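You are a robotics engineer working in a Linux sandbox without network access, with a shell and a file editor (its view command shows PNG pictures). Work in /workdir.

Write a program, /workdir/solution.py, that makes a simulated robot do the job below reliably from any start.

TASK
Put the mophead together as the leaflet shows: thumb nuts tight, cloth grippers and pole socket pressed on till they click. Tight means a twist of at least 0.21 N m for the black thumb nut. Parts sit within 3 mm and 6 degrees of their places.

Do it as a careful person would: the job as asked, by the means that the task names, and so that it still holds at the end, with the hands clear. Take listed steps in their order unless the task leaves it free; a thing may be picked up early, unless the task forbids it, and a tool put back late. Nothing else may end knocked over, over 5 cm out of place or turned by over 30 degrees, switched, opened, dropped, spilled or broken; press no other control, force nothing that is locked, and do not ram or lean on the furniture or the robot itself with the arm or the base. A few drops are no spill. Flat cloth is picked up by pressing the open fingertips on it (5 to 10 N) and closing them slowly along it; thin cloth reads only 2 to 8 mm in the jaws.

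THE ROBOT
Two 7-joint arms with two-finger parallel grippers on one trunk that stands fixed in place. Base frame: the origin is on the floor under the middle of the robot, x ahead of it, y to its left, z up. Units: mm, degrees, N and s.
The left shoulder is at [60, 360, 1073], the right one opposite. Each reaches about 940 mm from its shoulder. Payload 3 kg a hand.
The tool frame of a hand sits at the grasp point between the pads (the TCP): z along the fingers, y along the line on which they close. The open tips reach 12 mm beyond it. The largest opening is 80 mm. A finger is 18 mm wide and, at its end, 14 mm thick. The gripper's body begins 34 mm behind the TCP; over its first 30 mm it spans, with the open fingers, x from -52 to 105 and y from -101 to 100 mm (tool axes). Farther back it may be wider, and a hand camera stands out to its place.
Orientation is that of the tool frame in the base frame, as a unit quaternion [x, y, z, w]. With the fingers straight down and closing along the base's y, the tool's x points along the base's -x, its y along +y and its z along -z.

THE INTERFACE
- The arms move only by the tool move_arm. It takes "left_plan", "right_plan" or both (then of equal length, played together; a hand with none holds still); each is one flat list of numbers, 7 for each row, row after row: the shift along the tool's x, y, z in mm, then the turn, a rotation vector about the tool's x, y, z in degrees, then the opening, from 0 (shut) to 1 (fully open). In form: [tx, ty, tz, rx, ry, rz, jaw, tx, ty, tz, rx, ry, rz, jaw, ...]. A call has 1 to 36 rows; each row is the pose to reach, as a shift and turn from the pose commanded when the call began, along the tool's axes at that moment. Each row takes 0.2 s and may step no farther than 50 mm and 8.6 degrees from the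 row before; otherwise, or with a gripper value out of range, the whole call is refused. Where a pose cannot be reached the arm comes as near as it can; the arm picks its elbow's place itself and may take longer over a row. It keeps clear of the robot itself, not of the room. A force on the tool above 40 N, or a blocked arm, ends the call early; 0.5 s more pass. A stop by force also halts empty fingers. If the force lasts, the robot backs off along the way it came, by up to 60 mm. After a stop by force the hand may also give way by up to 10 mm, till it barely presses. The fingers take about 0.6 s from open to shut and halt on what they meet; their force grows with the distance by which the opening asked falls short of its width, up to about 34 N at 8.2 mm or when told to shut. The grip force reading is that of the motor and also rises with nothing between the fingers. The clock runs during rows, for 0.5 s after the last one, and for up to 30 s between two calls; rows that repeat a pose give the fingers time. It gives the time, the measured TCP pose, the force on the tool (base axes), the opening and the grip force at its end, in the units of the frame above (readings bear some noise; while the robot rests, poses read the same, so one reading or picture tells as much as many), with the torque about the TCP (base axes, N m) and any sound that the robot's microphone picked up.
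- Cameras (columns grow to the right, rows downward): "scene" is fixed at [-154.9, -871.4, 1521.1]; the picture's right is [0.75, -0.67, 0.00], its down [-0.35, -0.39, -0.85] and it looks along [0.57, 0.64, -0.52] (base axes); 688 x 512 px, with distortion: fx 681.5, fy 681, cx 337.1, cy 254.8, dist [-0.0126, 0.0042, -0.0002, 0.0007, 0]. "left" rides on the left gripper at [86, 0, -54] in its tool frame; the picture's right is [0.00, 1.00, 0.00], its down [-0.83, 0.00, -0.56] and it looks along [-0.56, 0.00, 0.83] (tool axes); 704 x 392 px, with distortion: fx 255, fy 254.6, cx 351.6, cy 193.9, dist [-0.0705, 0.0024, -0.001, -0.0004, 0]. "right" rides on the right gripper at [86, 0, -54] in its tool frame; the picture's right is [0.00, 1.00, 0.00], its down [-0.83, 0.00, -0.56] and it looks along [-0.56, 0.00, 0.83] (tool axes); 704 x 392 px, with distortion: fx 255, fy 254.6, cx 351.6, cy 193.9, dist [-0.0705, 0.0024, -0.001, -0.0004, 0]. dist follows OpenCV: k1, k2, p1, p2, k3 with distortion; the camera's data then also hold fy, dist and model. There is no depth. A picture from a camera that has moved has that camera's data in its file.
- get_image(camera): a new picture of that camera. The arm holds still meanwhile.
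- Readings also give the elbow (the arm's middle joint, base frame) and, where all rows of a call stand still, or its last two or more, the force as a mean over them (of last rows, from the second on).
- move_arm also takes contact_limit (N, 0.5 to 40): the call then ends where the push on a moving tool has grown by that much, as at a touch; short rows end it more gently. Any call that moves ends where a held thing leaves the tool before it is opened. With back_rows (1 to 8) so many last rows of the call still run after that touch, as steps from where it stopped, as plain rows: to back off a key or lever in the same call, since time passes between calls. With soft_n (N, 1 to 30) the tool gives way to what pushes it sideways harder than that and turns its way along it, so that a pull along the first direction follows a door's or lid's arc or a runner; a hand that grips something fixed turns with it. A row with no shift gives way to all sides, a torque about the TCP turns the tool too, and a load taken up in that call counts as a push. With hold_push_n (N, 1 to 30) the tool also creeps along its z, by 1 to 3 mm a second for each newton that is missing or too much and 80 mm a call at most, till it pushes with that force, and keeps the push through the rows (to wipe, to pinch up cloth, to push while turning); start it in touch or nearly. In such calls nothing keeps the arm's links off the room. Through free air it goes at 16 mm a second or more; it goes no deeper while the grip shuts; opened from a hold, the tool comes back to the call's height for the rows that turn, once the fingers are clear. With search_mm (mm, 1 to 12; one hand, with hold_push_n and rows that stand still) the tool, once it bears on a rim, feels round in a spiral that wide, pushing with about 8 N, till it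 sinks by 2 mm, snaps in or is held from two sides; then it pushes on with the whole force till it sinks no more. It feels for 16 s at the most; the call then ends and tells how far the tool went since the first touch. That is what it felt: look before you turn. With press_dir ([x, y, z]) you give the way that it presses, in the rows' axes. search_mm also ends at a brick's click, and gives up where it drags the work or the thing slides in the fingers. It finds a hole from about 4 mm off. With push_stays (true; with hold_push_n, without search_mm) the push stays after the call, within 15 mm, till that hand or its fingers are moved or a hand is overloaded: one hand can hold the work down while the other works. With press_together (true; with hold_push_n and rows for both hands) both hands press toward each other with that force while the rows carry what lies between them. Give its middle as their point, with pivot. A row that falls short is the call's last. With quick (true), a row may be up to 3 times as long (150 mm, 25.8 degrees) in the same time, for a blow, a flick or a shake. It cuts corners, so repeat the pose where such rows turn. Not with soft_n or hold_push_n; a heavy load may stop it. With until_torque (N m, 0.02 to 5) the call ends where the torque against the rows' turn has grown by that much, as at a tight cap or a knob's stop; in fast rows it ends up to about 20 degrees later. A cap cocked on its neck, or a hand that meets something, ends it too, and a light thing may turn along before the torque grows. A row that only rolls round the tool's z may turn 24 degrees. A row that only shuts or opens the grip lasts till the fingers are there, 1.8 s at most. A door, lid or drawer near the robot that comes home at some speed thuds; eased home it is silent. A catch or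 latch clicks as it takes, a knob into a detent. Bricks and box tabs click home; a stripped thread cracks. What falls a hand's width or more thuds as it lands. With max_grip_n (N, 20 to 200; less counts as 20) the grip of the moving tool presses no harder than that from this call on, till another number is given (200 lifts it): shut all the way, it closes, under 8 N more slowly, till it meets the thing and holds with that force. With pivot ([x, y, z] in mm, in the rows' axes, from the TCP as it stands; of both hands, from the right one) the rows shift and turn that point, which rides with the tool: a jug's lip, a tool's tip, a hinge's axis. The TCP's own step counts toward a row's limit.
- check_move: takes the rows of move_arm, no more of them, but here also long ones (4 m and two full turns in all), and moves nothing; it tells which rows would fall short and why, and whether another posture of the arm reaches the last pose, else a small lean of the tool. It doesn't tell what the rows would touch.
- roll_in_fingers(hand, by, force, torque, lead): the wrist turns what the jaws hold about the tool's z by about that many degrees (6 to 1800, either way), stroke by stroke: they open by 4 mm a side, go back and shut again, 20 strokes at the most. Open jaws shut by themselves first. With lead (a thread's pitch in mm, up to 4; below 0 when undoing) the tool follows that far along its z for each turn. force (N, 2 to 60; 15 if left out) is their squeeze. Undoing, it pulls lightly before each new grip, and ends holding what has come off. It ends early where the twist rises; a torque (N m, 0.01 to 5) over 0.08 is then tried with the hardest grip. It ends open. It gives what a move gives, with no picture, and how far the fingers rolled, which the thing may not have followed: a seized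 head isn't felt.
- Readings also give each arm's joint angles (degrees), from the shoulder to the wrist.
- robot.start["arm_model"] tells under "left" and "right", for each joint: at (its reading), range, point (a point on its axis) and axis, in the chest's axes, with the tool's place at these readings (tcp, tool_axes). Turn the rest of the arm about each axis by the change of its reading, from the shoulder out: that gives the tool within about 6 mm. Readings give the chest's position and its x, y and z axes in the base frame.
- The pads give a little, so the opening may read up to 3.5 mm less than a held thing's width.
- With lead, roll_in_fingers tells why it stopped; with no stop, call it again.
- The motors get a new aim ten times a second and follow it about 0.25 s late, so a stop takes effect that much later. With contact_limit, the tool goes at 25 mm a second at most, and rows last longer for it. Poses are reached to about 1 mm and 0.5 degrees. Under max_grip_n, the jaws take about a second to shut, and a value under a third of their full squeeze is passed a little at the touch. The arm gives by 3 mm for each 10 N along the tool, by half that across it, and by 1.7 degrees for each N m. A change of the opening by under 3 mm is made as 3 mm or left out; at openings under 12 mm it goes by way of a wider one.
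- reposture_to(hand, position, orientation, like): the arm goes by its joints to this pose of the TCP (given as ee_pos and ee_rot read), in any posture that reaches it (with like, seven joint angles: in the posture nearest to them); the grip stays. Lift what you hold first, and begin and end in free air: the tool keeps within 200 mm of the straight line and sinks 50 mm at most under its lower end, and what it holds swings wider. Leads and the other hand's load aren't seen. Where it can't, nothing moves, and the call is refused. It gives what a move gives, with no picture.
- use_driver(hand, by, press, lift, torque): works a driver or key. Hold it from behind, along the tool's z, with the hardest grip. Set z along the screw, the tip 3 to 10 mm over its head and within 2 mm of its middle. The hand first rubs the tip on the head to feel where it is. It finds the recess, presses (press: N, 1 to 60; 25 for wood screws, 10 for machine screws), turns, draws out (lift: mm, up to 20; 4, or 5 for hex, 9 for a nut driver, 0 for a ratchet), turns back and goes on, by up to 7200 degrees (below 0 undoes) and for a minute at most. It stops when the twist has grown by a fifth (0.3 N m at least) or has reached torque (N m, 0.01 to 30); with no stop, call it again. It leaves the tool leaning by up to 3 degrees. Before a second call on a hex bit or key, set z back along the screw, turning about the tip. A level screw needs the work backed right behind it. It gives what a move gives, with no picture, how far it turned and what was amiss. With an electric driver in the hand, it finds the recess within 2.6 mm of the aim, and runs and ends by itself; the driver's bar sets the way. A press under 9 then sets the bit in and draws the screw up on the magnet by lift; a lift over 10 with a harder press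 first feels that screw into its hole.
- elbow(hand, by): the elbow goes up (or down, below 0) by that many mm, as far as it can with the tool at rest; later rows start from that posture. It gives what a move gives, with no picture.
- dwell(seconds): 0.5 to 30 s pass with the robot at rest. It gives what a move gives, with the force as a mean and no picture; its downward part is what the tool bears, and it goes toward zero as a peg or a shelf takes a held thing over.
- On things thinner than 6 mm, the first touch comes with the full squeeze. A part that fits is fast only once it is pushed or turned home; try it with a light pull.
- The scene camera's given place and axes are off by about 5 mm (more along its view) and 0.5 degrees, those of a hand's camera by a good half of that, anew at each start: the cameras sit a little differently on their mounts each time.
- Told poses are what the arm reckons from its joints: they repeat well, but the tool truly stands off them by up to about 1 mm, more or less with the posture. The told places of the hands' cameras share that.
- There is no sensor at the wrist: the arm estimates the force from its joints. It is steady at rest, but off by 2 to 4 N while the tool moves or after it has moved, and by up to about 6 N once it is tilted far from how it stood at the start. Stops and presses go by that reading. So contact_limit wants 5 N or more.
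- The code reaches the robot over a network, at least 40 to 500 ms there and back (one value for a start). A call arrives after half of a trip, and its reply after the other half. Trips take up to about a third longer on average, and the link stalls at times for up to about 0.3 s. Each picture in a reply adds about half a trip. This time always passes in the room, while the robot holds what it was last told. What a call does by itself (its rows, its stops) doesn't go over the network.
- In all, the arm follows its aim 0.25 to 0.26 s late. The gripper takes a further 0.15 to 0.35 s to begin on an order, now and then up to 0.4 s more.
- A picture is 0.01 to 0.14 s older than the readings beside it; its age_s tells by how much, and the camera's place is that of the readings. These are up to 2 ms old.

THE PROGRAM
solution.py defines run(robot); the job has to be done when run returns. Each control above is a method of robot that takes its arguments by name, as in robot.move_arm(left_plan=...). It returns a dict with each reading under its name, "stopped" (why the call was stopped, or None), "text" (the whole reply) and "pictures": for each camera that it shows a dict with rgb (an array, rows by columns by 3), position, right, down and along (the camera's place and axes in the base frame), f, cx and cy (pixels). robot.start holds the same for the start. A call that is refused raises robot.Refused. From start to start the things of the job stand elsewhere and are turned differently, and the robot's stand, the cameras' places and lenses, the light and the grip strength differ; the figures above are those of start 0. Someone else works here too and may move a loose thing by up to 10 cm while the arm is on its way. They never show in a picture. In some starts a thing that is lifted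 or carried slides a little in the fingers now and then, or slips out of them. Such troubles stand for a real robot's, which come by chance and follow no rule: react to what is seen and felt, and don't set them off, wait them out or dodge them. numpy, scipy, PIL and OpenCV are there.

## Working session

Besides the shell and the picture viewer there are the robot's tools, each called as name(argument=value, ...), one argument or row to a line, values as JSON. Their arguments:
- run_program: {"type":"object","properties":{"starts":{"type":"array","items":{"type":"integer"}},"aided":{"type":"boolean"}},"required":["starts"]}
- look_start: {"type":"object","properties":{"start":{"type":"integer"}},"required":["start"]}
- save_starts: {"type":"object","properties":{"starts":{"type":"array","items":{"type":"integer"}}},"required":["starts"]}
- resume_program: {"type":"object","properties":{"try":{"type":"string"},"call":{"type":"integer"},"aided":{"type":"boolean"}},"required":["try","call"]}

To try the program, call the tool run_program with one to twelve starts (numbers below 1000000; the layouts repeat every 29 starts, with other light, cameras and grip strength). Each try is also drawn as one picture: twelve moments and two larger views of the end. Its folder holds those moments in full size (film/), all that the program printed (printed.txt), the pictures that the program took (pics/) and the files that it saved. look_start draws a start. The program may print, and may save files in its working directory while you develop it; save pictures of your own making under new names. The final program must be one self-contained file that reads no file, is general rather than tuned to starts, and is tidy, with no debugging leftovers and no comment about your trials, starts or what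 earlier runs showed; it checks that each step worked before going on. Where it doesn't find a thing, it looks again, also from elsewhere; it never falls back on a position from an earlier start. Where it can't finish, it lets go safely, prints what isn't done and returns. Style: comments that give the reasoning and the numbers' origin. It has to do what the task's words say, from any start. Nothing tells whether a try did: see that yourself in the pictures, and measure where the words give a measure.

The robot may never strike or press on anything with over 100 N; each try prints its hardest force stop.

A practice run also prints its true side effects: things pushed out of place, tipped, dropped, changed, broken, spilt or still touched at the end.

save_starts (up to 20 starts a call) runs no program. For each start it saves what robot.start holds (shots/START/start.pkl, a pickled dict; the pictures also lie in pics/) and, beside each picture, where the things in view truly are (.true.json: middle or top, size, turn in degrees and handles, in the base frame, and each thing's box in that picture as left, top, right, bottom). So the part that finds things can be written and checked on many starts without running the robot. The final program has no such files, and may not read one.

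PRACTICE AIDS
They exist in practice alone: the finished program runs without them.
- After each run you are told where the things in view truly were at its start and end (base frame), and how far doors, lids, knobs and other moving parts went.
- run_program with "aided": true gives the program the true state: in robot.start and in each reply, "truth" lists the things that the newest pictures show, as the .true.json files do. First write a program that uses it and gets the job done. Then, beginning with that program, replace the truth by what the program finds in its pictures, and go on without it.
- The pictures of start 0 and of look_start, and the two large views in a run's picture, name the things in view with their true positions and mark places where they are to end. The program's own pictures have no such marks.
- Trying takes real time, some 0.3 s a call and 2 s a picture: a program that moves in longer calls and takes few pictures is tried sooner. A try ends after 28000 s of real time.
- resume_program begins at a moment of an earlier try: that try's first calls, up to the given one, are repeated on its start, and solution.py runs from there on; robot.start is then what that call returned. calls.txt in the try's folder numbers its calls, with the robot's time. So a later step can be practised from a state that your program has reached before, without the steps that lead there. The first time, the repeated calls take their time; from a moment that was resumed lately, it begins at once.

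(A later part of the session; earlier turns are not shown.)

```bash
cd /workdir; for s in 1 5; do echo == $s; grep -n "roll\|slip\|stopped\|^[a-z]" runs/019_start$s/printed.txt | cut -c1-300 | head -24; done; echo == 3; grep -n "stopped\|^[a-z]" runs/019_start3/printed.txt | cut -c1-250; tail -32 runs/019_start3/calls.txt | head -14
```

```text
== 1
14:   [60 t=92] stopped why=stopped in row 3 (right hand): it sank and bears again, or is held from two sides; the commanded pose is now the measured one
105:   [262 t=397] stopped why=the grip shut on nothing
106:   [263 t=397] roll n=0 hand=right miss=[   0.7    0.3    0.  -120.1   -0.1] text=['fingers rolled: 60.0', 'strokes: 1', 'stopped: the grip shut on nothing'] nut=([447.0, 15.0, 789.0], 75.0)
107:   [268 t=408] stopped why=the jaws are shut, and hold nothing
108:   [269 t=408] roll n=1 hand=right miss=[ 0.1 -0.1 -0.1 -0.3  0. ] text=['fingers rolled: 0.0', 'strokes: 0', 'stopped: the jaws are shut, and hold nothing'] nut=([431.0, 22.0, 789.0], -172.0)
109:   [274 t=417] stopped why=the jaws are shut, and hold nothing
110:   [275 t=417] roll n=2 hand=right miss=[ 0.3 -0.4 -0.7 -0.3 -0.3] text=['fingers rolled: 0.0', 'strokes: 0', 'stopped: the jaws are shut, and hold nothing'] nut=([431.0, 22.0, 789.0], -173.0)
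111:   [279 t=424] stopped why=the jaws are shut, and hold nothing
112:   [280 t=424] roll n=3 hand=right miss=[-0.1 -0.2 -0.3  0.1  0.2] text=['fingers rolled: 0.0', 'strokes: 0', 'stopped: the jaws are shut, and hold nothing'] nut=([431.0, 22.0, 789.0], -171.0)
113:   [282 t=429] stopped why=the jaws are shut, and hold nothing
114:   [283 t=429] roll n=4 hand=right miss=[-0.   0.1  0.1 -0.2 -0.1] text=['fingers rolled: 0.0', 'strokes: 0', 'stopped: the jaws are shut, and hold nothing'] nut=([431.0, 22.0, 789.0], -171.0)
115:   [285 t=434] stopped why=the jaws are shut, and hold nothing
116:   [286 t=434] roll n=5 hand=right miss=[ 0.2 -0.2 -0.3 -0.2  0.2] text=['fingers rolled: 0.0', 'strokes: 0', 'stopped: the jaws are shut, and hold nothing'] nut=([431.0, 22.0, 789.0], -173.0)
117:   [291 t=442] stopped why=the jaws are shut, and hold nothing
118:   [292 t=442] roll n=6 hand=right miss=[-0.1  0.2  0.3  0.1 -0.2] text=['fingers rolled: 0.0', 'strokes: 0', 'stopped: the jaws are shut, and hold nothing'] nut=([431.0, 22.0, 789.0], -174.0)
119:   [297 t=450] stopped why=the jaws are shut, and hold nothing
120:   [298 t=450] roll n=7 hand=right miss=[ 0.3 -0.9  0.2 -0.3 -0.4] text=['fingers rolled: 0.0', 'strokes: 0', 'stopped: the jaws are shut, and hold nothing'] nut=([431.0, 22.0, 789.0], -171.0)
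121:   [303 t=458] stopped why=the jaws are shut, and hold nothing
122:   [304 t=458] roll n=8 hand=right miss=[ 0.1  0.5  0.1  0.2 -0.3] text=['fingers rolled: 0.0', 'strokes: 0', 'stopped: the jaws are shut, and hold nothing'] nut=([431.0, 22.0, 789.0], -171.0)
123:   [309 t=466] stopped why=the jaws are shut, and hold nothing
124:   [310 t=466] roll n=9 hand=right miss=[ 0.9 -0.3  0.   0.2 -0.3] text=['fingers rolled: 0.0', 'strokes: 0', 'stopped: the jaws are shut, and hold nothing'] nut=([431.0, 22.0, 789.0], -171.0)
125:   [315 t=474] stopped why=the jaws are shut, and hold nothing
126:   [316 t=474] roll n=10 hand=right miss=[ 0.3 -0.6 -0.4 -0.   0.2] text=['fingers rolled: 0.0', 'strokes: 0', 'stopped: the jaws are shut, and hold nothing'] nut=([431.0, 22.0, 789.0], -167.0)
127:   [319 t=480] stopped why=the jaws are shut, and hold nothing
== 5
22:   [77 t=121] stopped why=stopped in row 5 (right hand): the force on the tool passed its limit at 48 N (the readings are from after the stop); the commanded pose is now the me
67:   [180 t=253] stopped why=stopped in row 3 (left hand): it sank and bears again, or is held from two sides; the commanded pose is now the measured one
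98:   [263 t=384] stopped why=the grip shut on nothing
99:   [264 t=384] roll n=0 hand=right miss=[  -0.2   -0.4   -1.5 -120.1    0.2] text=['stops so far: 1, the hardest at 48 N', 'fingers rolled: 0.0', 'strokes: 0', 'stopped: the grip shut on nothing'] nut=([511.0, -119.0, 789.0], 146.0)
100:   [270 t=397] stopped why=the jaws are shut, and hold nothing
101:   [271 t=397] roll n=1 hand=right miss=[ 3.4  6.3 -0.9 -1.5 -0.7] text=['stops so far: 1, the hardest at 48 N', 'fingers rolled: 0.0', 'strokes: 0', 'stopped: the jaws are shut, and hold nothing'] nut=([510.0, -102.0, 789.0], 147.0)
102:   [277 t=407] stopped why=the jaws are shut, and hold nothing
103:   [278 t=407] roll n=2 hand=right miss=[ 1.1 -0.7 -0.6 -0.  -0.5] text=['stops so far: 1, the hardest at 48 N', 'fingers rolled: 0.0', 'strokes: 0', 'stopped: the jaws are shut, and hold nothing'] nut=([488.0, -104.0, 789.0], 140.0)
104:   [283 t=416] stopped why=the jaws are shut, and hold nothing
105:   [284 t=416] roll n=3 hand=right miss=[ 0.5 -0.3 -0.7 -0.1 -0.1] text=['stops so far: 1, the hardest at 48 N', 'fingers rolled: 0.0', 'strokes: 0', 'stopped: the jaws are shut, and hold nothing'] nut=([488.0, -104.0, 789.0], 140.0)
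106:   [289 t=426] stopped why=the jaws are shut, and hold nothing
107:   [290 t=426] roll n=4 hand=right miss=[ 0.1 -0.4 -0.5 -0.1 -0.1] text=['stops so far: 1, the hardest at 48 N', 'fingers rolled: 0.0', 'strokes: 0', 'stopped: the jaws are shut, and hold nothing'] nut=([488.0, -104.0, 789.0], 140.0)
108:   [295 t=434] stopped why=the jaws are shut, and hold nothing
109:   [296 t=434] roll n=5 hand=right miss=[ 0.4  0.5  0.2 -0.1  0.2] text=['stops so far: 1, the hardest at 48 N', 'fingers rolled: 0.0', 'strokes: 0', 'stopped: the jaws are shut, and hold nothing'] nut=([488.0, -104.0, 789.0], 140.0)
110:   [301 t=444] stopped why=the jaws are shut, and hold nothing
111:   [302 t=444] roll n=6 hand=right miss=[ 0.7 -0.  -0.1 -0.1  0.2] text=['stops so far: 1, the hardest at 48 N', 'fingers rolled: 0.0', 'strokes: 0', 'stopped: the jaws are shut, and hold nothing'] nut=([488.0, -104.0, 789.0], 140.0)
112:   [306 t=451] stopped why=the jaws are shut, and hold nothing
113:   [307 t=451] roll n=7 hand=right miss=[ 0.4  0.1 -0.6  0.5 -0.1] text=['stops so far: 1, the hardest at 48 N', 'fingers rolled: 0.0', 'strokes: 0', 'stopped: the jaws are shut, and hold nothing'] nut=([488.0, -104.0, 789.0], 140.0)
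114:   [312 t=461] stopped why=the jaws are shut, and hold nothing
115:   [313 t=461] roll n=8 hand=right miss=[ 0.4 -0.4  0.2 -0.1 -0.2] text=['stops so far: 1, the hardest at 48 N', 'fingers rolled: 0.0', 'strokes: 0', 'stopped: the jaws are shut, and hold nothing'] nut=([488.0, -104.0, 789.0], 140.0)
116:   [318 t=469] stopped why=the jaws are shut, and hold nothing
117:   [319 t=469] roll n=9 hand=right miss=[ 0.3  0.3 -0.3 -0.1  0.1] text=['stops so far: 1, the hardest at 48 N', 'fingers rolled: 0.0', 'strokes: 0', 'stopped: the jaws are shut, and hold nothing'] nut=([488.0, -104.0, 789.0], 140.0)
118:   [324 t=478] stopped why=the jaws are shut, and hold nothing
119:   [325 t=478] roll n=10 hand=right miss=[ 0.5 -0.3 -0.3 -0.3 -0.1] text=['stops so far: 1, the hardest at 48 N', 'fingers rolled: 0.0', 'strokes: 0', 'stopped: the jaws are shut, and hold nothing'] nut=([488.0, -104.0, 789.0], 140.0)
== 3
23:   [72 t=103] stopped why=stopped in row 4 (right hand): the force on the tool passed its limit at 66 N (the readings are from after the stop); the commanded pose is now the me
36:   [97 t=135] stopped why=stopped in row 3 (left hand): it sank and bears again, or is held from two sides; the commanded pose is now the measured one
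65:plate: no hand can get at the plate
66:plate: no loose plate is to be seen
67:plate: no loose plate is to be seen
68:gave up
153 191.1 s get_image
154 192.5 s move_arm
155 195.0 s move_arm
156 195.1 s get_image
157 197.6 s move_arm
158 197.7 s get_image
159 200.0 s move_arm
160 200.1 s get_image
161 202.3 s move_arm
162 202.4 s get_image
163 204.3 s move_arm
164 204.4 s get_image
165 213.6 s move_arm
166 213.7 s get_image
```

```bash
cd /workdir && ls -la . src dev runs && wc -l src/*.py dev/*.py && cat build.sh && cat src/a_geometry.py
```

```text
.:
total 104
drwxr-xr-x  8 agent agent  4096 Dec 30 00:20 .
drwxr-xr-x 22 root  root   4096 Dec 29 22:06 ..
-rwxr-xr-x  1 agent agent   202 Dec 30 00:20 build.sh
drwxr-xr-x  2 agent agent  4096 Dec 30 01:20 dev
drwxr-xr-x  2 agent agent  4096 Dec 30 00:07 pics
drwxr-xr-x 35 agent agent  4096 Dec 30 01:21 runs
drwxr-xr-x 31 agent agent  4096 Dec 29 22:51 shots
-rw-r--r--  1 agent agent 67424 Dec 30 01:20 solution.py
drwxr-xr-x  2 agent agent  4096 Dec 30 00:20 src
drwxr-xr-x  3 agent agent  4096 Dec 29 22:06 start0

dev:
total 100
drwxr-xr-x 2 agent agent 4096 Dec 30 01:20 .
drwxr-xr-x 8 agent agent 4096 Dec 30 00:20 ..
-rw-r--r-- 1 agent agent 1595 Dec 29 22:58 cam.py
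-rw-r--r-- 1 agent agent  232 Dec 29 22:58 corr0r.npy
-rw-r--r-- 1 agent agent 1121 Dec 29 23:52 d1.py
-rw-r--r-- 1 agent agent 2953 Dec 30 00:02 d2.py
-rw-r--r-- 1 agent agent  556 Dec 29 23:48 data.py
-rw-r--r-- 1 agent agent  840 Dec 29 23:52 dims.py
-rw-r--r-- 1 agent agent 4579 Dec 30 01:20 harness.py
-rw-r--r-- 1 agent agent 2910 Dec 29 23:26 lib0.py
-rw-r--r-- 1 agent agent 1917 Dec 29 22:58 m1.py
-rw-r--r-- 1 agent agent  834 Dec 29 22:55 mont.py
-rw-r--r-- 1 agent agent 1415 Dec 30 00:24 r.py
-rw-r--r-- 1 agent agent  399 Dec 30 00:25 show.py
-rw-r--r-- 1 agent agent 2624 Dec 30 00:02 t.py
-rw-r--r-- 1 agent agent  651 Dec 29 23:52 t1.py
-rw-r--r-- 1 agent agent  833 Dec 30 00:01 t2.py
-rw-r--r-- 1 agent agent  809 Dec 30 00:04 t3.py
-rw-r--r-- 1 agent agent 1890 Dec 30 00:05 t4.py
-rw-r--r-- 1 agent agent 1261 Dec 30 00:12 t5.py
-rw-r--r-- 1 agent agent 1141 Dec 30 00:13 t6.py
-rw-r--r-- 1 agent agent 1119 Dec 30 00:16 t7.py
-rw-r--r-- 1 agent agent  309 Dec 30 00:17 t8.py
-rw-r--r-- 1 agent agent  259 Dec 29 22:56 truth.py

runs:
total 140
drwxr-xr-x 35 agent agent 4096 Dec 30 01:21 .
drwxr-xr-x  8 agent agent 4096 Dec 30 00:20 ..
drwxr-xr-x  4 agent agent 4096 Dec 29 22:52 003_start0
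drwxr-xr-x  4 agent agent 4096 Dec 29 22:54 004_start0
drwxr-xr-x  4 agent agent 4096 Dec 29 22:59 005_start0
drwxr-xr-x  4 agent agent 4096 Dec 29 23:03 006_start0
drwxr-xr-x  4 agent agent 4096 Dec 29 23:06 007_start0
drwxr-xr-x  4 agent agent 4096 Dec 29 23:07 008_start0
drwxr-xr-x  4 agent agent 4096 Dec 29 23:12 009_start0
drwxr-xr-x  4 agent agent 4096 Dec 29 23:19 010_start0
drwxr-xr-x  4 agent agent 4096 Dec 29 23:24 011_start0
drwxr-xr-x  4 agent agent 4096 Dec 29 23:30 012_start0
drwxr-xr-x  4 agent agent 4096 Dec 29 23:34 013_start0
drwxr-xr-x  4 agent agent 4096 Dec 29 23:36 014_start0
drwxr-xr-x  4 agent agent 4096 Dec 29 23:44 015_start0
drwxr-xr-x  4 agent agent 4096 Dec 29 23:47 016_start1
drwxr-xr-x  4 agent agent 4096 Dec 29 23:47 016_start10
drwxr-xr-x  4 agent agent 4096 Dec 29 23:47 016_start11
drwxr-xr-x  4 agent agent 4096 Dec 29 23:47 016_start12
drwxr-xr-x  4 agent agent 4096 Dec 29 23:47 016_start2
drwxr-xr-x  4 agent agent 4096 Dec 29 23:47 016_start3
drwxr-xr-x  4 agent agent 4096 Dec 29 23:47 016_start4
drwxr-xr-x  4 agent agent 4096 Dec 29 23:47 016_start5
drwxr-xr-x  4 agent agent 4096 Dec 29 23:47 016_start6
drwxr-xr-x  4 agent agent 4096 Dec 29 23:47 016_start7
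drwxr-xr-x  4 agent agent 4096 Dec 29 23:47 016_start8
drwxr-xr-x  4 agent agent 4096 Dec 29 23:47 016_start9
drwxr-xr-x  4 agent agent 4096 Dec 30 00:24 017_start0
drwxr-xr-x  4 agent agent 4096 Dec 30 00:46 018_start0
drwxr-xr-x  4 agent agent 4096 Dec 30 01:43 019_start1
drwxr-xr-x  4 agent agent 4096 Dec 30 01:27 019_start2
drwxr-xr-x  4 agent agent 4096 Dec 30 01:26 019_start3
drwxr-xr-x  4 agent agent 4096 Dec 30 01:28 019_start4
drwxr-xr-x  4 agent agent 4096 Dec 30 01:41 019_start5
drwxr-xr-x  4 agent agent 4096 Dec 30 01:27 019_start6

src:
total 76
drwxr-xr-x 2 agent agent  4096 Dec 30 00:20 .
drwxr-xr-x 8 agent agent  4096 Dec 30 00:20 ..
-rw-r--r-- 1 agent agent  9917 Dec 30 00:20 a_geometry.py
-rw-r--r-- 1 agent agent 10837 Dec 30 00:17 b_vision.py
-rw-r--r-- 1 agent agent 11012 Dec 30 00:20 c_find.py
-rw-r--r-- 1 agent agent  6830 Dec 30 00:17 d_motion.py
-rw-r--r-- 1 agent agent 24249 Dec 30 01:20 e_job.py
  226 src/a_geometry.py
  194 src/b_vision.py
  209 src/c_find.py
  151 src/d_motion.py
  502 src/e_job.py
   29 dev/cam.py
   20 dev/d1.py
   47 dev/d2.py
   13 dev/data.py
   21 dev/dims.py
  115 dev/harness.py
   55 dev/lib0.py
   33 dev/m1.py
   15 dev/mont.py
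   29 dev/r.py
   10 dev/show.py
   46 dev/t.py
   10 dev/t1.py
   18 dev/t2.py
   12 dev/t3.py
   30 dev/t4.py
   26 dev/t5.py
   25 dev/t6.py
   20 dev/t7.py
    4 dev/t8.py
    7 dev/truth.py
 1867 total
#!/bin/bash
cd /workdir
if [ "$1" = final ]; then cat src/[a-z]_*.py > solution.py; else cat src/[a-z]_*.py dev/harness.py > solution.py; fi
python -c "import ast;ast.parse(open('solution.py').read())"
import collections
import functools
import itertools

import cv2
import numpy as np
from scipy.spatial import ConvexHull
from scipy.spatial.transform import Rotation

BENCH = 740.0  # height of the bench top
UP = np.array([0.0, 0.0, 1.0])
HANDS = ("left", "right")
SIDE = {"left": 1, "right": -1}  # the sign of y on a hand's own side
OTHER = {"left": "right", "right": "left"}


# ---------------------------------------------------------------------------
# Poses: 4 x 4 matrices in mm, angles in degrees
# ---------------------------------------------------------------------------

def spin(vector):
    """The rotation matrix of a rotation vector."""
    return Rotation.from_rotvec(np.array(vector, float), degrees=True).as_matrix()


def spin_of(matrix):
    """The rotation vector of a rotation matrix."""
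    return Rotation.from_matrix(matrix).as_rotvec(degrees=True)


def pose(position=(0, 0, 0), rotation=np.eye(3)):
    matrix = np.eye(4)
    matrix[:3, :3], matrix[:3, 3] = rotation, position
    return matrix


def place(matrix, points):
    """Points given in a pose's own axes, as seen from outside."""
    return np.asarray(points, float) @ matrix[:3, :3].T + matrix[:3, 3]


def shifted(matrix, by):
    return pose(matrix[:3, 3] + by, matrix[:3, :3])


def heading(vector):
    return np.degrees(np.arctan2(vector[1], vector[0]))


def wrap(angle, period=360.0):
    return (angle + period / 2) % period - period / 2


def angle_between(a, b):
    return np.degrees(np.arctan2(np.linalg.norm(np.cross(a, b)), a @ b))


def gap(a, b):
    """The level distance between two points."""
    return float(np.hypot(a[0] - b[0], a[1] - b[1]))


# ---------------------------------------------------------------------------
# Shapes: each thing is a few convex solids. The same shapes tell what a
# picture ought to show and how near the hand comes to a thing.
# ---------------------------------------------------------------------------

# Colours of faces that look up, as (brightness, blueness): see View. The bench is (1, 0) in full light
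# and darker near things. Blueness does not change in a shadow, so it carries most edges.
BENCH_COLOUR = (0.8, 0.0)
BLUE, DEEP_BLUE, BORE = (0.52, 1.1), (0.2, 0.55), (0.12, 0.45)
WHITE, BLACK, SHADE = (1.1, 0.3), (0.25, 0.1), (0.13, 0.1)
YELLOW, DEEP_YELLOW, BRASS = (0.72, -1.85), (0.3, -0.5), (0.45, -0.9)
UNKNOWN = (np.nan, np.nan)  # hides what lies behind it and gives no edges itself


class Solid:
    """The convex hull of some points, with its faces and edges."""

    def __init__(self, points, colour):
        self.points, self.colour = np.array(points, float), np.array(colour)
        hull = ConvexHull(self.points)
        self.planes, face = np.unique(hull.equations.round(5) + 0.0, axis=0, return_inverse=True)
        face = face.ravel()
        edges = np.array([(*np.delete(corners, k), face[i], face[j])
                          for i, (corners, others) in enumerate(zip(hull.simplices, hull.neighbors))
                          for k, j in enumerate(others) if j > i and face[i] != face[j]])
        self.ends, self.sides = self.points[edges[:, :2]], edges[:, 2:]
        normals = self.planes[self.sides, :3]
        self.sharp = np.sum(normals[:, 0] * normals[:, 1], axis=1) < 0.5  # folds by over 60 degrees
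        self.middle = (self.points.min(axis=0) + self.points.max(axis=0)) / 2
        self.radius = np.linalg.norm(self.points - self.middle, axis=1).max()
        wire = np.concatenate([np.linspace(a, b, int(np.linalg.norm(b - a) / 6) + 2) for a, b in self.ends])
        self.wire = wire[np.unique((wire / 4).round(), axis=0, return_index=True)[1]]  # points along its edges

    def hit(self, eye, rays):
        """The unit rays from eye that meet the solid: their numbers, lengths and the faces' normals."""
        to = self.middle - eye
        near = np.flatnonzero(to @ to - np.maximum(rays @ to, 0) ** 2 < self.radius ** 2)
        slope = rays[near] @ self.planes[:, :3].T + 1e-12
        length = -(self.planes[:, :3] @ eye + self.planes[:, 3]) / slope
        enters = np.where(slope < 0, length, -np.inf)
        first = enters.max(axis=1)
        met = (first > 0) & (first < np.where(slope > 0, length, np.inf).min(axis=1))
        return near[met], first[met], self.planes[enters[met].argmax(axis=1), :3]

    def seen_edges(self, eye, spacing):
        """Points and directions along the outline and the sharp folds that face the eye."""
        facing = (self.planes[:, :3] @ eye + self.planes[:, 3] > 0)[self.sides]
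        ends = self.ends[(facing[:, 0] != facing[:, 1]) | (facing[:, 0] & self.sharp)]
        along = ends[:, 1] - ends[:, 0]
        length = np.linalg.norm(along, axis=1)
        run = np.cumsum(length)
        at = np.arange(spacing / 2, length.sum(), spacing)
        edge = np.searchsorted(run, at)
        way = along[edge] / length[edge, None]
        return ends[edge, 1] - way * (run[edge] - at)[:, None], way

    def distance(self, points):
        """How far points lie outside (a little too short near corners, which errs on the safe side)."""
        return (points @ self.planes[:, :3].T + self.planes[:, 3]).max(axis=-1)


def slab(half_x, half_y, corner, low, high, colour, at=(0, 0), bevel=(0, 0)):
    """An upright block with rounded corners; bevel takes its lower and upper rim off."""
    layers = [(low, bevel[0]), (low + bevel[0], 0), (high - bevel[1], 0), (high, bevel[1])]
    points = []
    for z, inset in dict.fromkeys(layers):
        for angle in np.radians(np.arange(7.5, 360, 15) if corner else np.arange(45, 360, 90)):
            c, s = np.cos(angle), np.sin(angle)
            points.append((at[0] + np.sign(c) * (half_x - corner) + (corner - inset) * c,
                           at[1] + np.sign(s) * (half_y - corner) + (corner - inset) * s, z))
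    return Solid(points, colour)


def drum(radius, low, high, colour, at=(0, 0), bevel=(0, 0)):
    return slab(radius, radius, radius, low, high, colour, at, bevel)


def mouth(radius, z, colour, at=(0, 0), layer=1):
    """A hole or a mark, as a thin coloured disc on a face."""
    return drum(radius, z - 0.03 * layer, z + 0.03 * layer, colour, at)


def box(x, y, z, colour=UNKNOWN):
    return Solid(list(itertools.product(x, y, z)), colour)


# The parts, measured in close pictures. Each has its origin in its middle and z up as it is mounted,
# except the frame, whose origin lies on the bench. x is the long way of frame, plate and the post's pins.
HOLES = [(u, v) for u in (-103, 103) for v in (-26, 26)]
STUDS = [(-48, 0), (48, 0)]
SHAPES = {
    "frame": [slab(133, 48, 10, 0, 6, SHADE), slab(135.4, 50.3, 13, 6, 14.7, BLUE, bevel=(1.5, 0.8)),
              slab(63.8, 21, 0, 14.7, 28.5, BLUE),
              slab(13.55, 13.55, 0, 28, 28.53, DEEP_BLUE), slab(25.6, 5.5, 0, 28, 28.56, DEEP_BLUE),
              *[mouth(10.8, 14.7, SHADE, at) for at in HOLES],
              *[drum(3, 28.5, 48, UNKNOWN, at) for at in STUDS]],
    "cloth gripper": [drum(14.7, -1.7, 7.7, WHITE, bevel=(1.2, 0)), drum(10, -8, -1.7, WHITE)],
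    "post": [slab(12.7, 12.7, 1.4, -28, -15, BLACK, bevel=(0.8, 0.8)), drum(8.8, -15, 28, BLACK, bevel=(0, 2.3)),
             Solid(drum(4.8, -24, 24, BLACK).points[:, ::-1] - (0, 0, 20.5), BLACK)],
    "plate": [slab(64.1, 21, 3.7, -4, 4, WHITE, bevel=(0.7, 0.7)),
              *[mouth(radius, z, (0.4, 0), at) for z in (-4, 4)
                for radius, at in [(9.6, (0, 0)), (3.4, STUDS[0]), (3.4, STUDS[1])]]],
    "rest": [box((-50, 50), (-12, 12), (0, 12))],  # the wooden block that the plate comes on
    "nut": [drum(14.2, -6, 6, BLACK, bevel=(0.8, 1)),
            *[mouth(5.1, z, BRASS) for z in (-6, 6)], *[mouth(2.9, z, SHADE, layer=2) for z in (-6, 6)]],
    "ring": [drum(14.9, -6, 6, YELLOW, bevel=(0.5, 0.5)), *[mouth(9.6, z, DEEP_YELLOW) for z in (-6, 6)]],
    "socket": [drum(14, -35, 35, BLUE, bevel=(0.5, 0.5)), mouth(9.6, -35, BORE), mouth(11, 35, BORE)],
}

# The gripper's body, the bracket behind it and the camera on its stalk, in the tool's axes: the
# maker's outer measures, with the undersides (34, 45 and 49 mm behind the TCP) found by touch.
PALM = [box((-32, 32), (-101, 101), (-100, -34)), box((-52, -30), (-35, 35), (-110, -45))]
CAMERA_BODY = [box((62, 106), (-20, 20), (-90, -48)), box((30, 64), (-12, 12), (-110, -62))]
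WRIST = [box((-55, 55), (-55, 55), (-330, -100))]


@functools.lru_cache(maxsize=64)
def fingers(opening):
    """Two pads with the links that lead outward and back from them."""
    solids = []
    for side in (-1, 1):
        y = side * (opening / 2 + np.array([-0.5, 14.5, 6, 14, 30]))
        solids.append(box((-9.5, 9.5), y[:2], (-10, 12.3)))
        solids.append(Solid([(x, *yz) for x in (-10.5, 10.5) for yz in
                             [(y[2], -8), (y[1], -4), (y[4], -22), (y[4], -36), (y[3], -36)]], UNKNOWN))
    return solids


class Thing:
    """A shape at a pose."""

    def __init__(self, kind, at, solids=None):
        self.kind, self.at = kind, at
        self.solids = SHAPES[kind] if solids is None else solids

    @property
    def middle(self):
        return self.at[:3, 3]

    @property
    def axis(self):
        return self.at[:3, 2]

    @property
    def lying(self):
        return abs(self.axis[2]) < 0.7

    @property
    def yaw(self):
        return heading(self.axis if self.lying else self.at[:3, 0])

    def corners(self):
        return place(self.at, np.concatenate([solid.points for solid in self.solids]))

    def wire(self):
        return place(self.at, np.concatenate([solid.wire for solid in self.solids]))

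    def within(self, outer):
        """The same thing, where its pose was given in the axes of an outer pose."""
        return Thing(self.kind, outer @ self.at, self.solids)

    def distance(self, points):
        own = place(np.linalg.inv(self.at), points)
        return np.min([solid.distance(own) for solid in self.solids], axis=0)
```

```bash
cd /workdir && cat src/b_vision.py src/c_find.py
```

```text
# ---------------------------------------------------------------------------
# Seeing: a shape is drawn into a picture and its pose is fitted to the edges there
# ---------------------------------------------------------------------------

def told_pose(picture):
    """A camera's pose as the robot tells it; its axes are the picture's right, down and along."""
    axes = np.array([picture["right"], picture["down"], picture["along"]], float).T
    return pose(picture["position"], Rotation.from_matrix(axes).as_matrix())


class Camera:
    """A hand's camera: where it is said to sit on the tool, and how far it truly sits off that."""

    def __init__(self, picture, tool):
        self.seat = np.linalg.inv(tool) @ told_pose(picture)
        self.error = np.eye(4)


class View:
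    """One picture of a hand's camera, with its colours taken relative to the bench's."""

    def __init__(self, picture, camera, opening, load=None):
        self.camera, self.told = camera, told_pose(picture)
        self.tool = self.told @ np.linalg.inv(camera.seat)
        self.hand = Thing("hand", self.tool, PALM[:1] + fingers(round(opening, 1)))
        self.lens = np.array([[picture["f"], 0, picture["cx"]],
                              [0, picture.get("fy", picture["f"]), picture["cy"]], [0, 0, 1]], float)
        self.dist = np.array(picture.get("dist", np.zeros(5)), float)
        rgb = cv2.GaussianBlur(np.asarray(picture["rgb"], np.float32), (0, 0), 0.8)  # against the grain
        self.size = np.array(rgb.shape[1::-1])
        rgb /= self.bench_colour(rgb, [load.within(self.tool)] if load else [])
        self.image = np.dstack([rgb.mean(axis=2), 2.5 * (rgb[..., 2] - rgb[..., 0])])

    @property
    def at(self):
        return self.told @ self.camera.error

    @property
    def eye(self):
        return self.at[:3, 3]

    def bench_colour(self, rgb, held):
        """The bench is the largest bright area in front of the robot; the exposure follows the view."""
        pixels = np.mgrid[4:self.size[0]:8, 4:self.size[1]:8].reshape(2, -1).T
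        rays = self.rays(pixels)
        spots = self.onto(rays, BENCH)
        free = self.draw(rays, held)[1] < 0
        ahead = free & (rays[:, 2] < 0) & (np.abs(spots[:, 0] - 520) < 220) & (np.abs(spots[:, 1] - 50) < 330)
        chosen = pixels[ahead if ahead.sum() > 150 else free]
        colours = rgb[chosen[:, 1], chosen[:, 0]]
        light = colours[:, :2].sum(axis=1)
        return np.median(colours[light > 0.75 * np.percentile(light, 85)], axis=0)

    def project(self, points, at=None):
        """The pixels of points; those behind the camera or far out of its field land off the picture."""
        q = place(np.linalg.inv(self.at if at is None else at), points)
        depth = np.maximum(q[..., 2], np.hypot(q[..., 0], q[..., 1]) / 2.2 + 1e-6)
        x, y = q[..., 0] / depth, q[..., 1] / depth
        k1, k2, p1, p2, k3 = self.dist
        r = x * x + y * y
        scale = 1 + r * (k1 + r * (k2 + r * k3))
        bent = np.stack([x * scale + 2 * p1 * x * y + p2 * (r + 2 * x * x),
                         y * scale + 2 * p2 * x * y + p1 * (r + 2 * y * y)], axis=-1)
        return bent * np.diag(self.lens)[:2] + self.lens[:2, 2]

    def rays(self, pixels):
        flat = cv2.undistortPointsIter(np.array(pixels, float).reshape(-1, 1, 2), self.lens, self.dist,
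                                       None, None, (cv2.TERM_CRITERIA_COUNT, 20, 0)).reshape(-1, 2)
        rays = np.c_[flat, np.ones(len(flat))] @ self.at[:3, :3].T
        return rays / np.linalg.norm(rays, axis=1, keepdims=True)

    def onto(self, rays, height):
        """Where rays meet a level plane."""
        return self.eye + rays * ((height - self.eye[2]) / np.minimum(rays[:, 2:], -1e-3))

    def inside(self, pixels, margin=3):
        return np.all((pixels >= margin) & (pixels <= self.size - 1 - margin), axis=-1)

    def read(self, pixels):
        """The colours at pixels, which may lie between whole ones."""
        image, at = self.image, np.clip(pixels, 0, self.size - 1.001)
        x, y = at[..., 0].astype(int), at[..., 1].astype(int)
        a, b = at[..., :1] - x[..., None], at[..., 1:] - y[..., None]
        return ((image[y, x] * (1 - a) + image[y, x + 1] * a) * (1 - b)
                + (image[y + 1, x] * (1 - a) + image[y + 1, x + 1] * a) * b)

    def draw(self, rays, things, bare=False):
        """The colour that each ray ought to show, and the number of the solid it meets (-1: the bench)."""
        colours, solid_met = np.tile(BENCH_COLOUR, (len(rays), 1)), np.full(len(rays), -1)
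        nearest, number = np.full(len(rays), np.inf), 0
        for thing in things if bare else [*things, self.hand]:
            eye, own_rays = place(np.linalg.inv(thing.at), self.eye), rays @ thing.at[:3, :3]
            for solid in thing.solids:
                met, length, normals = solid.hit(eye, own_rays)
                front = length < nearest[met]
                met = met[front]
                light = 0.65 + 0.35 * np.clip(normals[front] @ thing.at[2, :3], 0, 1)  # lit from above
                colours[met], solid_met[met], nearest[met] = light[:, None] * solid.colour, number, length[front]
                number += 1
        return colours, solid_met


class Edges:
    """The edges that a thing ought to show in a view, each with the step in colour across it."""

    def __init__(self, view, thing, others, bare=False):
        eye = place(np.linalg.inv(thing.at), view.eye)
        spacing = 2.5 * np.linalg.norm(eye) / view.lens[0, 0]  # a point every 2.5 px
        pieces = [solid.seen_edges(eye, spacing) for solid in thing.solids]
        owner = np.concatenate([np.full(len(piece[0]), i) for i, piece in enumerate(pieces)])
        points, ways = (np.concatenate(column) for column in zip(*pieces))
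        pixels = view.project(place(thing.at, points))
        along = view.project(place(thing.at, points + 0.1 * ways)) - pixels
        across = along[:, ::-1] * (1, -1) / (np.linalg.norm(along, axis=1, keepdims=True) + 1e-9)
        # Two pixels to either side: nearer edges than that run together in the blur.
        colours, solid = view.draw(view.rays(np.r_[pixels - 2 * across, pixels + 2 * across]), [thing, *others], bare)
        before, after = np.split(colours, 2)
        step = np.nan_to_num(after - before)
        contrast = np.linalg.norm(step, axis=1)
        keep = (solid.reshape(2, -1) == owner).any(axis=0) & (contrast > 0.25) & (view.inside(pixels, 5) | bare)
        self.view, self.points, self.pixels, self.across = view, points[keep], pixels[keep], across[keep]
        self.owner = owner[keep]
        self.step = step[keep] / contrast[keep, None] ** 2
        self.trust = np.minimum(contrast[keep] / 0.7, 1)

    def strength(self, pixels, pick=slice(None)):
        """How much of its expected step each edge shows at pixels (one row of them to an edge)."""
        across = self.across[pick, None]
        change = self.view.read(pixels + across) - self.view.read(pixels - across)
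        return np.sum(change * self.step[pick, None], axis=-1) / 0.5  # 2 px hold half of a blurred step

    def best_shift(self, radius):
        """The shift in the picture, within so many pixels, at which most edges are met; and their share."""
        pick = slice(None, None, len(self.points) // 90 + 1)
        shifts = np.mgrid[-radius:radius + 0.1:1.5, -radius:radius + 0.1:1.5].reshape(2, -1).T
        met = np.clip(self.strength(self.pixels[pick, None] + shifts, pick), -0.3, 0.6).mean(axis=0) / 0.6
        return shifts[met.argmax()], met.max()

    def match(self, reach, shift=0.0):
        """Looks across each edge for its step: the pixels where it lies, and a weight (0: not found)."""
        offsets = np.arange(-reach - 0.5, reach + 0.6, 0.5)
        start = self.pixels + shift
        profile = self.strength(start[:, None] + offsets[:, None] * self.across[:, None])
        left, middle, right = profile[:, :-2], profile[:, 1:-1], profile[:, 2:]
        peak = (middle >= left) & (middle > right) & (middle > 0.25)
        merit = np.where(peak, np.minimum(middle, 1) * (1 - 0.5 * (offsets[1:-1] / reach) ** 2), 0)
        best = np.arange(len(start)), merit.argmax(axis=1)
        bend = np.minimum(left[best] - 2 * middle[best] + right[best], -1e-6)
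        offset = offsets[1:-1][best[1]] + np.clip(0.25 * (left[best] - right[best]) / bend, -0.25, 0.25)
        weight = np.where(peak[best], np.minimum(middle[best], 1) * self.trust, 0)
        return start + offset[:, None] * self.across, weight


def fit(views, thing, others, play, axes=np.eye(3), search=0, calibrate=False):
    """Moves a thing to where its edges are seen. Gives the share of its edges found, and their number.

    play is how far the thing may lie from its present pose: mm along and degrees about the given axes.
    With calibrate, the mounting error of the views' camera is found too (a few mm, under half a degree).
    """
    camera, start, start_error = views[0].camera, thing.at, views[0].camera.error
    spread = np.r_[play, [3, 3, 5, 0.3, 0.3, 0.3] if calibrate else np.zeros(6)]
    free = np.flatnonzero(spread)

    def poses(units):
        change = np.zeros(12)
        change[free] = units * spread[free]
        return (pose(start[:3, 3] + axes @ change[:3], spin(axes @ change[3:6]) @ start[:3, :3]),
                start_error @ pose(change[6:9], spin(change[9:])))

    def misses(units):
        at, error = poses(units)
        return np.concatenate([np.sum((e.view.project(place(at, e.points), e.view.told @ error) - pixels)
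                                      * e.across, axis=1) for e, (pixels, _) in zip(edges, found)])

    units = np.zeros(len(free))
    for stage, reach in enumerate((4, 3, 2, 1.5)):
        edges = [e for e in (Edges(view, thing, others) for view in views) if len(e.points) >= 8]
        if not edges:
            return 0.0, 0
        found = [e.match(reach, e.best_shift(search)[0] if search and stage == 0 else 0.0) for e in edges]
        weight = np.concatenate([w for _, w in found])
        for turn in range(4):
            miss = misses(units)
            slopes = np.array([misses(units + 1e-3 * unit) - miss for unit in np.eye(len(free))]) / 1e-3
            # Edges are good to about 0.3 px, but neighbours err alike, so each counts as 1 px.
            firm = weight if stage == turn == 0 else weight / (1 + (miss * 3 / reach) ** 2)
            if len(free):
                units = units - np.linalg.solve((slopes * firm) @ slopes.T + np.eye(len(free)),
                                                (slopes * firm) @ miss + units)
        thing.at, camera.error = poses(units)
    trust = np.concatenate([e.trust for e in edges])
    return float(trust[(weight > 0) & (np.abs(misses(units)) < 1.2)].sum() / trust.sum()), len(trust)


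# ---------------------------------------------------------------------------
# Finding: the parts, the leaflet and whatever else stands about
# ---------------------------------------------------------------------------

UPRIGHT, LYING = np.eye(3), spin((0, 90, 0))
# How each kind lies on the bench: its turn, the height of its origin, and the yaws to try.
RESTS = {
    "frame": [(UPRIGHT, 0, range(0, 180, 5))],
    "cloth gripper": [(UPRIGHT, 8, [0])],
    "post": [(UPRIGHT, 28, range(0, 180, 15))],
    "plate": [(UPRIGHT, 16, range(0, 180, 6))],  # on its wooden rest, which is 12 mm high
    "nut": [(UPRIGHT, 6, [0])],
    "ring": [(UPRIGHT, 6, [0])],
    "socket": [(LYING, 14, range(0, 180, 12))],
}
MAIN_COLOUR = {"frame": BLUE, "cloth gripper": WHITE, "post": BLACK, "plate": WHITE, "nut": BLACK,
               "ring": YELLOW, "socket": BLUE}
WORKSPACE = ((200, 880), (-460, 560))  # x and y of the bench that the two hands can reach


def likeness(colours, colour):
    """1 where colours are this colour in some light, falling to 0 at 0.3 from it."""
    colour = np.array(colour)
    light = np.clip(colours @ colour / (colour @ colour), 0.6, 1.25)
    return np.clip(1 - np.linalg.norm(colours - light[..., None] * colour, axis=-1) / 0.3, 0, 1)


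def hidden(view, things):
    """A mask of the picture: what the hand and these things cover, with a rim of about 4 px."""
    grid = np.mgrid[0:view.size[1]:3, 0:view.size[0]:3][::-1]
    met = view.draw(view.rays(grid.reshape(2, -1).T + 1), things)[1].reshape(grid.shape[1:]) >= 0
    met = cv2.dilate(met.astype(np.uint8), np.ones((3, 3), np.uint8))
    return met.repeat(3, axis=0).repeat(3, axis=1)[:view.size[1], :view.size[0]] > 0


def look_up(view, image, points, outside=0):
    """An image's values where points appear in the view."""
    pixels = view.project(points)
    x, y = np.moveaxis(np.clip(pixels.round().astype(int), 0, view.size - 1), -1, 0)
    return np.where(view.inside(pixels), image[y, x], outside)


def level_grid(area, step, height):
    x, y = np.meshgrid(np.arange(*area[0], step), np.arange(*area[1], step), indexing="ij")
    return np.dstack([x, y, np.full(x.shape, float(height))])


def blobs(view, kind, rest, mask, area):
    """Poses at which a patch of the kind's colour and outline stands out from what is around it."""
    turned, height, yaws = rest
    grid = level_grid(area, 2, BENCH + height + 10 * (kind == "frame"))
    seen = look_up(view, likeness(view.image, MAIN_COLOUR[kind]) * ~mask, grid).astype(np.float32)
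    responses = []
    for yaw in yaws:
        outline = Thing(kind, pose(rotation=spin(UP * yaw) @ turned)).corners()[:, 1::-1] / 2
        half = int(np.abs(outline).max()) + 5
        inner = cv2.fillConvexPoly(np.zeros((2 * half + 1,) * 2, np.float32),
                                   cv2.convexHull((outline + half).round().astype(np.int32)), 1)
        rim = cv2.dilate(inner, np.ones((7, 7), np.uint8)) - inner
        responses.append(cv2.filter2D(seen, -1, inner / inner.sum() - rim / rim.sum()))
    best, which = np.max(responses, axis=0), np.argmax(responses, axis=0)
    found = []
    while best.max() > 0.2 and len(found) < 8:
        cell = np.unravel_index(best.argmax(), best.shape)
        found.append(pose((*grid[cell][:2], BENCH + height), spin(UP * yaws[which[cell]]) @ turned))
        best[np.linalg.norm(grid - grid[cell], axis=2) < 1.5 * half + 8] = 0
    return found


def colour_share(view, thing, others):
    """The share of a thing's picture that has its main colour."""
    pixels = view.project(thing.corners())
    low, high = pixels.min(axis=0), pixels.max(axis=0)
    pixels = low + np.mgrid[0:1:24j, 0:1:24j].reshape(2, -1).T * (high - low)
    pixels = pixels[view.inside(pixels)]
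    if not len(pixels):
        return 0.0
    main = [i for i, solid in enumerate(thing.solids) if tuple(solid.colour) == MAIN_COLOUR[thing.kind]]
    own = np.isin(view.draw(view.rays(pixels), [thing, *others])[1], main)
    return float(np.mean(likeness(view.read(pixels[own]), MAIN_COLOUR[thing.kind]) > 0.3)) if own.any() else 0.0


def star_depth(view, thing):
    """How much darker the middle of a cloth gripper's top is than its rim, where the star's rays end."""
    circle = np.array([(np.cos(a), np.sin(a), 0) for a in np.radians(np.arange(0, 360, 15))])
    middle, rim = (view.read(view.project(place(thing.at, circle * r + UP * 8)))[:, 0] for r in (1, 9))
    return 1 - middle.mean() / np.percentile(rim, 75)


def level_play(thing, shift, yaw):
    """The play of a thing that rests on something level; a round one that stands has no yaw to find."""
    has_yaw = thing.kind in ("frame", "post", "plate") or thing.lying
    return [shift, shift, 0, 0, 0, yaw * has_yaw]


def find(view, kind, others, area=WORKSPACE, solids=None):
    """The things of a kind that a view shows within an area, the surest first, each with its score."""
    mask = hidden(view, others)
    found = []
    for rest in RESTS[kind]:
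        for at in blobs(view, kind, rest, mask, area):
            scale = view.lens[0, 0] / np.linalg.norm(at[:3, 3] - view.eye)  # px to the mm
            # A standing post leans away in the picture, which hides its yaw from the blob search.
            tall = kind == "post"
            guesses = [Thing(kind, pose(at[:3, 3], spin(UP * yaw) @ rest[0])) for yaw in rest[2]] if tall \
                else [Thing(kind, at, solids)]
            search = (22 if tall else 6) * scale
            edges = [Edges(view, guess, others) for guess in guesses]
            thing = guesses[np.argmax([e.best_shift(search)[1] if len(e.points) > 15 else -1 for e in edges])]
            share, count = fit([view], thing, others, level_play(thing, 15, 10), search=search)
            whole = len(Edges(view, thing, [], bare=True).points)
            score = share * min(colour_share(view, thing, others) / 0.7, 1) * min(count / (0.7 * whole + 1), 1)
            if kind == "cloth gripper" and star_depth(view, thing) < 0.08:
                score = 0
            found.append((score, thing))
    return sorted(found, key=lambda item: -item[0])


def bore_radius(view, socket):
    """The radius of the socket's bore at the end that faces the camera: there its dark gives way to the wall."""
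    to_eye = view.eye - socket.middle
    end = socket.middle + 35 * socket.axis * np.sign(socket.axis @ to_eye)
    across = np.cross(socket.axis, to_eye) / np.linalg.norm(np.cross(socket.axis, to_eye))
    radii = np.arange(7.5, 13, 0.1)
    # To the sides, where an error in the socket's place along its axis changes nothing.
    ways = np.array([spin(socket.axis * angle) @ across for angle in (-16, -8, 0, 8, 16)])
    profiles = [view.read(view.project(end + radii[:, None, None] * side * ways)).sum(axis=2).mean(axis=1)
                for side in (-1, 1)]
    return np.mean([radii[4:-4][np.argmax(profile[8:] - profile[:-8])] for profile in profiles])


LEAFLET_LEAN = 36.0  # from upright, measured in pictures


def leaflet_at(foot, yaw):
    """The leaflet as a wedge with no ends, whose sloping face rises from a point of its foot."""
    back = 265 * np.tan(np.radians(LEAFLET_LEAN))
    wedge = [(x, y, z) for y in (-330, 330) for x, z in ((0, 0), (back, 265), (back + 20, 0))]
    return Thing("leaflet", pose(foot, spin(UP * yaw)), [Solid(wedge, (1.0, 0.14))])


def find_leaflet(views, frame, things):
    """The leaflet stands behind the frame. Its print lines up in all views only on its true plane."""
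    prints = []
    for view in views:
        light = view.image[..., 0]
        detail = cv2.GaussianBlur(light, (0, 0), 1.5) - cv2.GaussianBlur(light, (0, 0), 6)
        prints.append(np.where(hidden(view, things), np.nan, detail))
    face = level_grid(((10, 120), (-170, 170)), 5, 0).reshape(-1, 3) @ spin((0, LEAFLET_LEAN - 90, 0)).T

    def agreement(x, yaw):
        points = place(pose((x, frame.middle[1], BENCH), spin(UP * yaw)), face)
        seen = np.array([look_up(view, image, points, np.nan) for view, image in zip(views, prints)])
        count, seen = np.isfinite(seen).sum(axis=0), np.nan_to_num(seen)
        power = np.sum(seen ** 2, axis=0)
        return np.sum(seen.sum(axis=0) ** 2 - power) / (np.sum(power * np.maximum(count - 1, 0)) + 1)

    x, yaw = max(itertools.product(frame.middle[0] + np.arange(60, 330, 4), range(-9, 10, 3)),
                 key=lambda guess: agreement(*guess))
    x, yaw = max(itertools.product(x + np.arange(-4, 5), yaw + np.arange(-3, 4)),
                 key=lambda guess: agreement(*guess))
    return leaflet_at((x, frame.middle[1], BENCH), yaw), agreement(x, yaw)


def bare_bench(view):
    """A mask of the picture: the bench itself, which is smooth, bright and of no hue, and the tape on it."""
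    light, hue = np.moveaxis(cv2.GaussianBlur(view.image, (0, 0), 1.0), -1, 0)
    slope = cv2.blur(np.hypot(*np.gradient(light)), (3, 3))
    bare = (light > 0.6) & (np.abs(hue) < 0.11) & (slope < 0.016)
    tape = cv2.dilate(((light > 0.62) & (hue < -0.6)).astype(np.uint8), np.ones((11, 11), np.uint8))
    return cv2.morphologyEx(tape | bare, cv2.MORPH_OPEN, np.ones((7, 7), np.uint8)) > 0


def find_clutter(views, things, leaflet):
    """Points that other things on the bench fill: the views do not see past them to the bare bench.

    Gives these points, and the corners of the bench as far as it was seen.
    """
    # Each pixel votes: -1 for empty, 1 for filled, 0 where the hand or a known thing is in the way.
    ballots = [np.where(hidden(view, things), 0, np.where(bare_bench(view), -1, 1)) for view in views]

    def votes(points):
        cast = np.array([look_up(view, ballot, points) for view, ballot in zip(views, ballots)])
        return np.sum(cast > 0, axis=0), np.sum(cast < 0, axis=0)

    ground = level_grid(WORKSPACE, 5, BENCH)
    before_leaflet = leaflet.distance(ground + UP) > 12
    filled, empty = votes(ground)
    _, patch = cv2.connectedComponents(((empty > filled) & before_leaflet).astype(np.uint8))
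    bare = ground[patch == 1 + np.bincount(patch.ravel())[1:].argmax()][:, :2]
    bench = cv2.convexHull(np.r_[bare, bare + (100, 0)].astype(np.float32))  # it goes on under what stands at the back
    standing = (inset(bench, ground) > 8) & before_leaflet & (filled >= 2)
    for thing in things:
        standing &= thing.distance(ground + UP * 8) > 12
    points = []
    for height in (4, 16, 28, 40, 52, 66, 82, 100, 120):
        filled, empty = votes(ground + UP * height)
        standing &= filled >= 2 * empty
        standing = cv2.morphologyEx(standing.astype(np.uint8), cv2.MORPH_OPEN, np.ones((3, 3), np.uint8)) > 0
        points.append(ground[standing] + UP * (height + 8))  # up to the next layer, about
    return np.concatenate(points), bench


def inset(outline, points):
    """How far points lie inside an outline on the bench."""
    spots = np.reshape(points, (-1, 3))[:, :2]
    return np.reshape([cv2.pointPolygonTest(outline, tuple(spot), True) for spot in spots], np.shape(points)[:-1])
```

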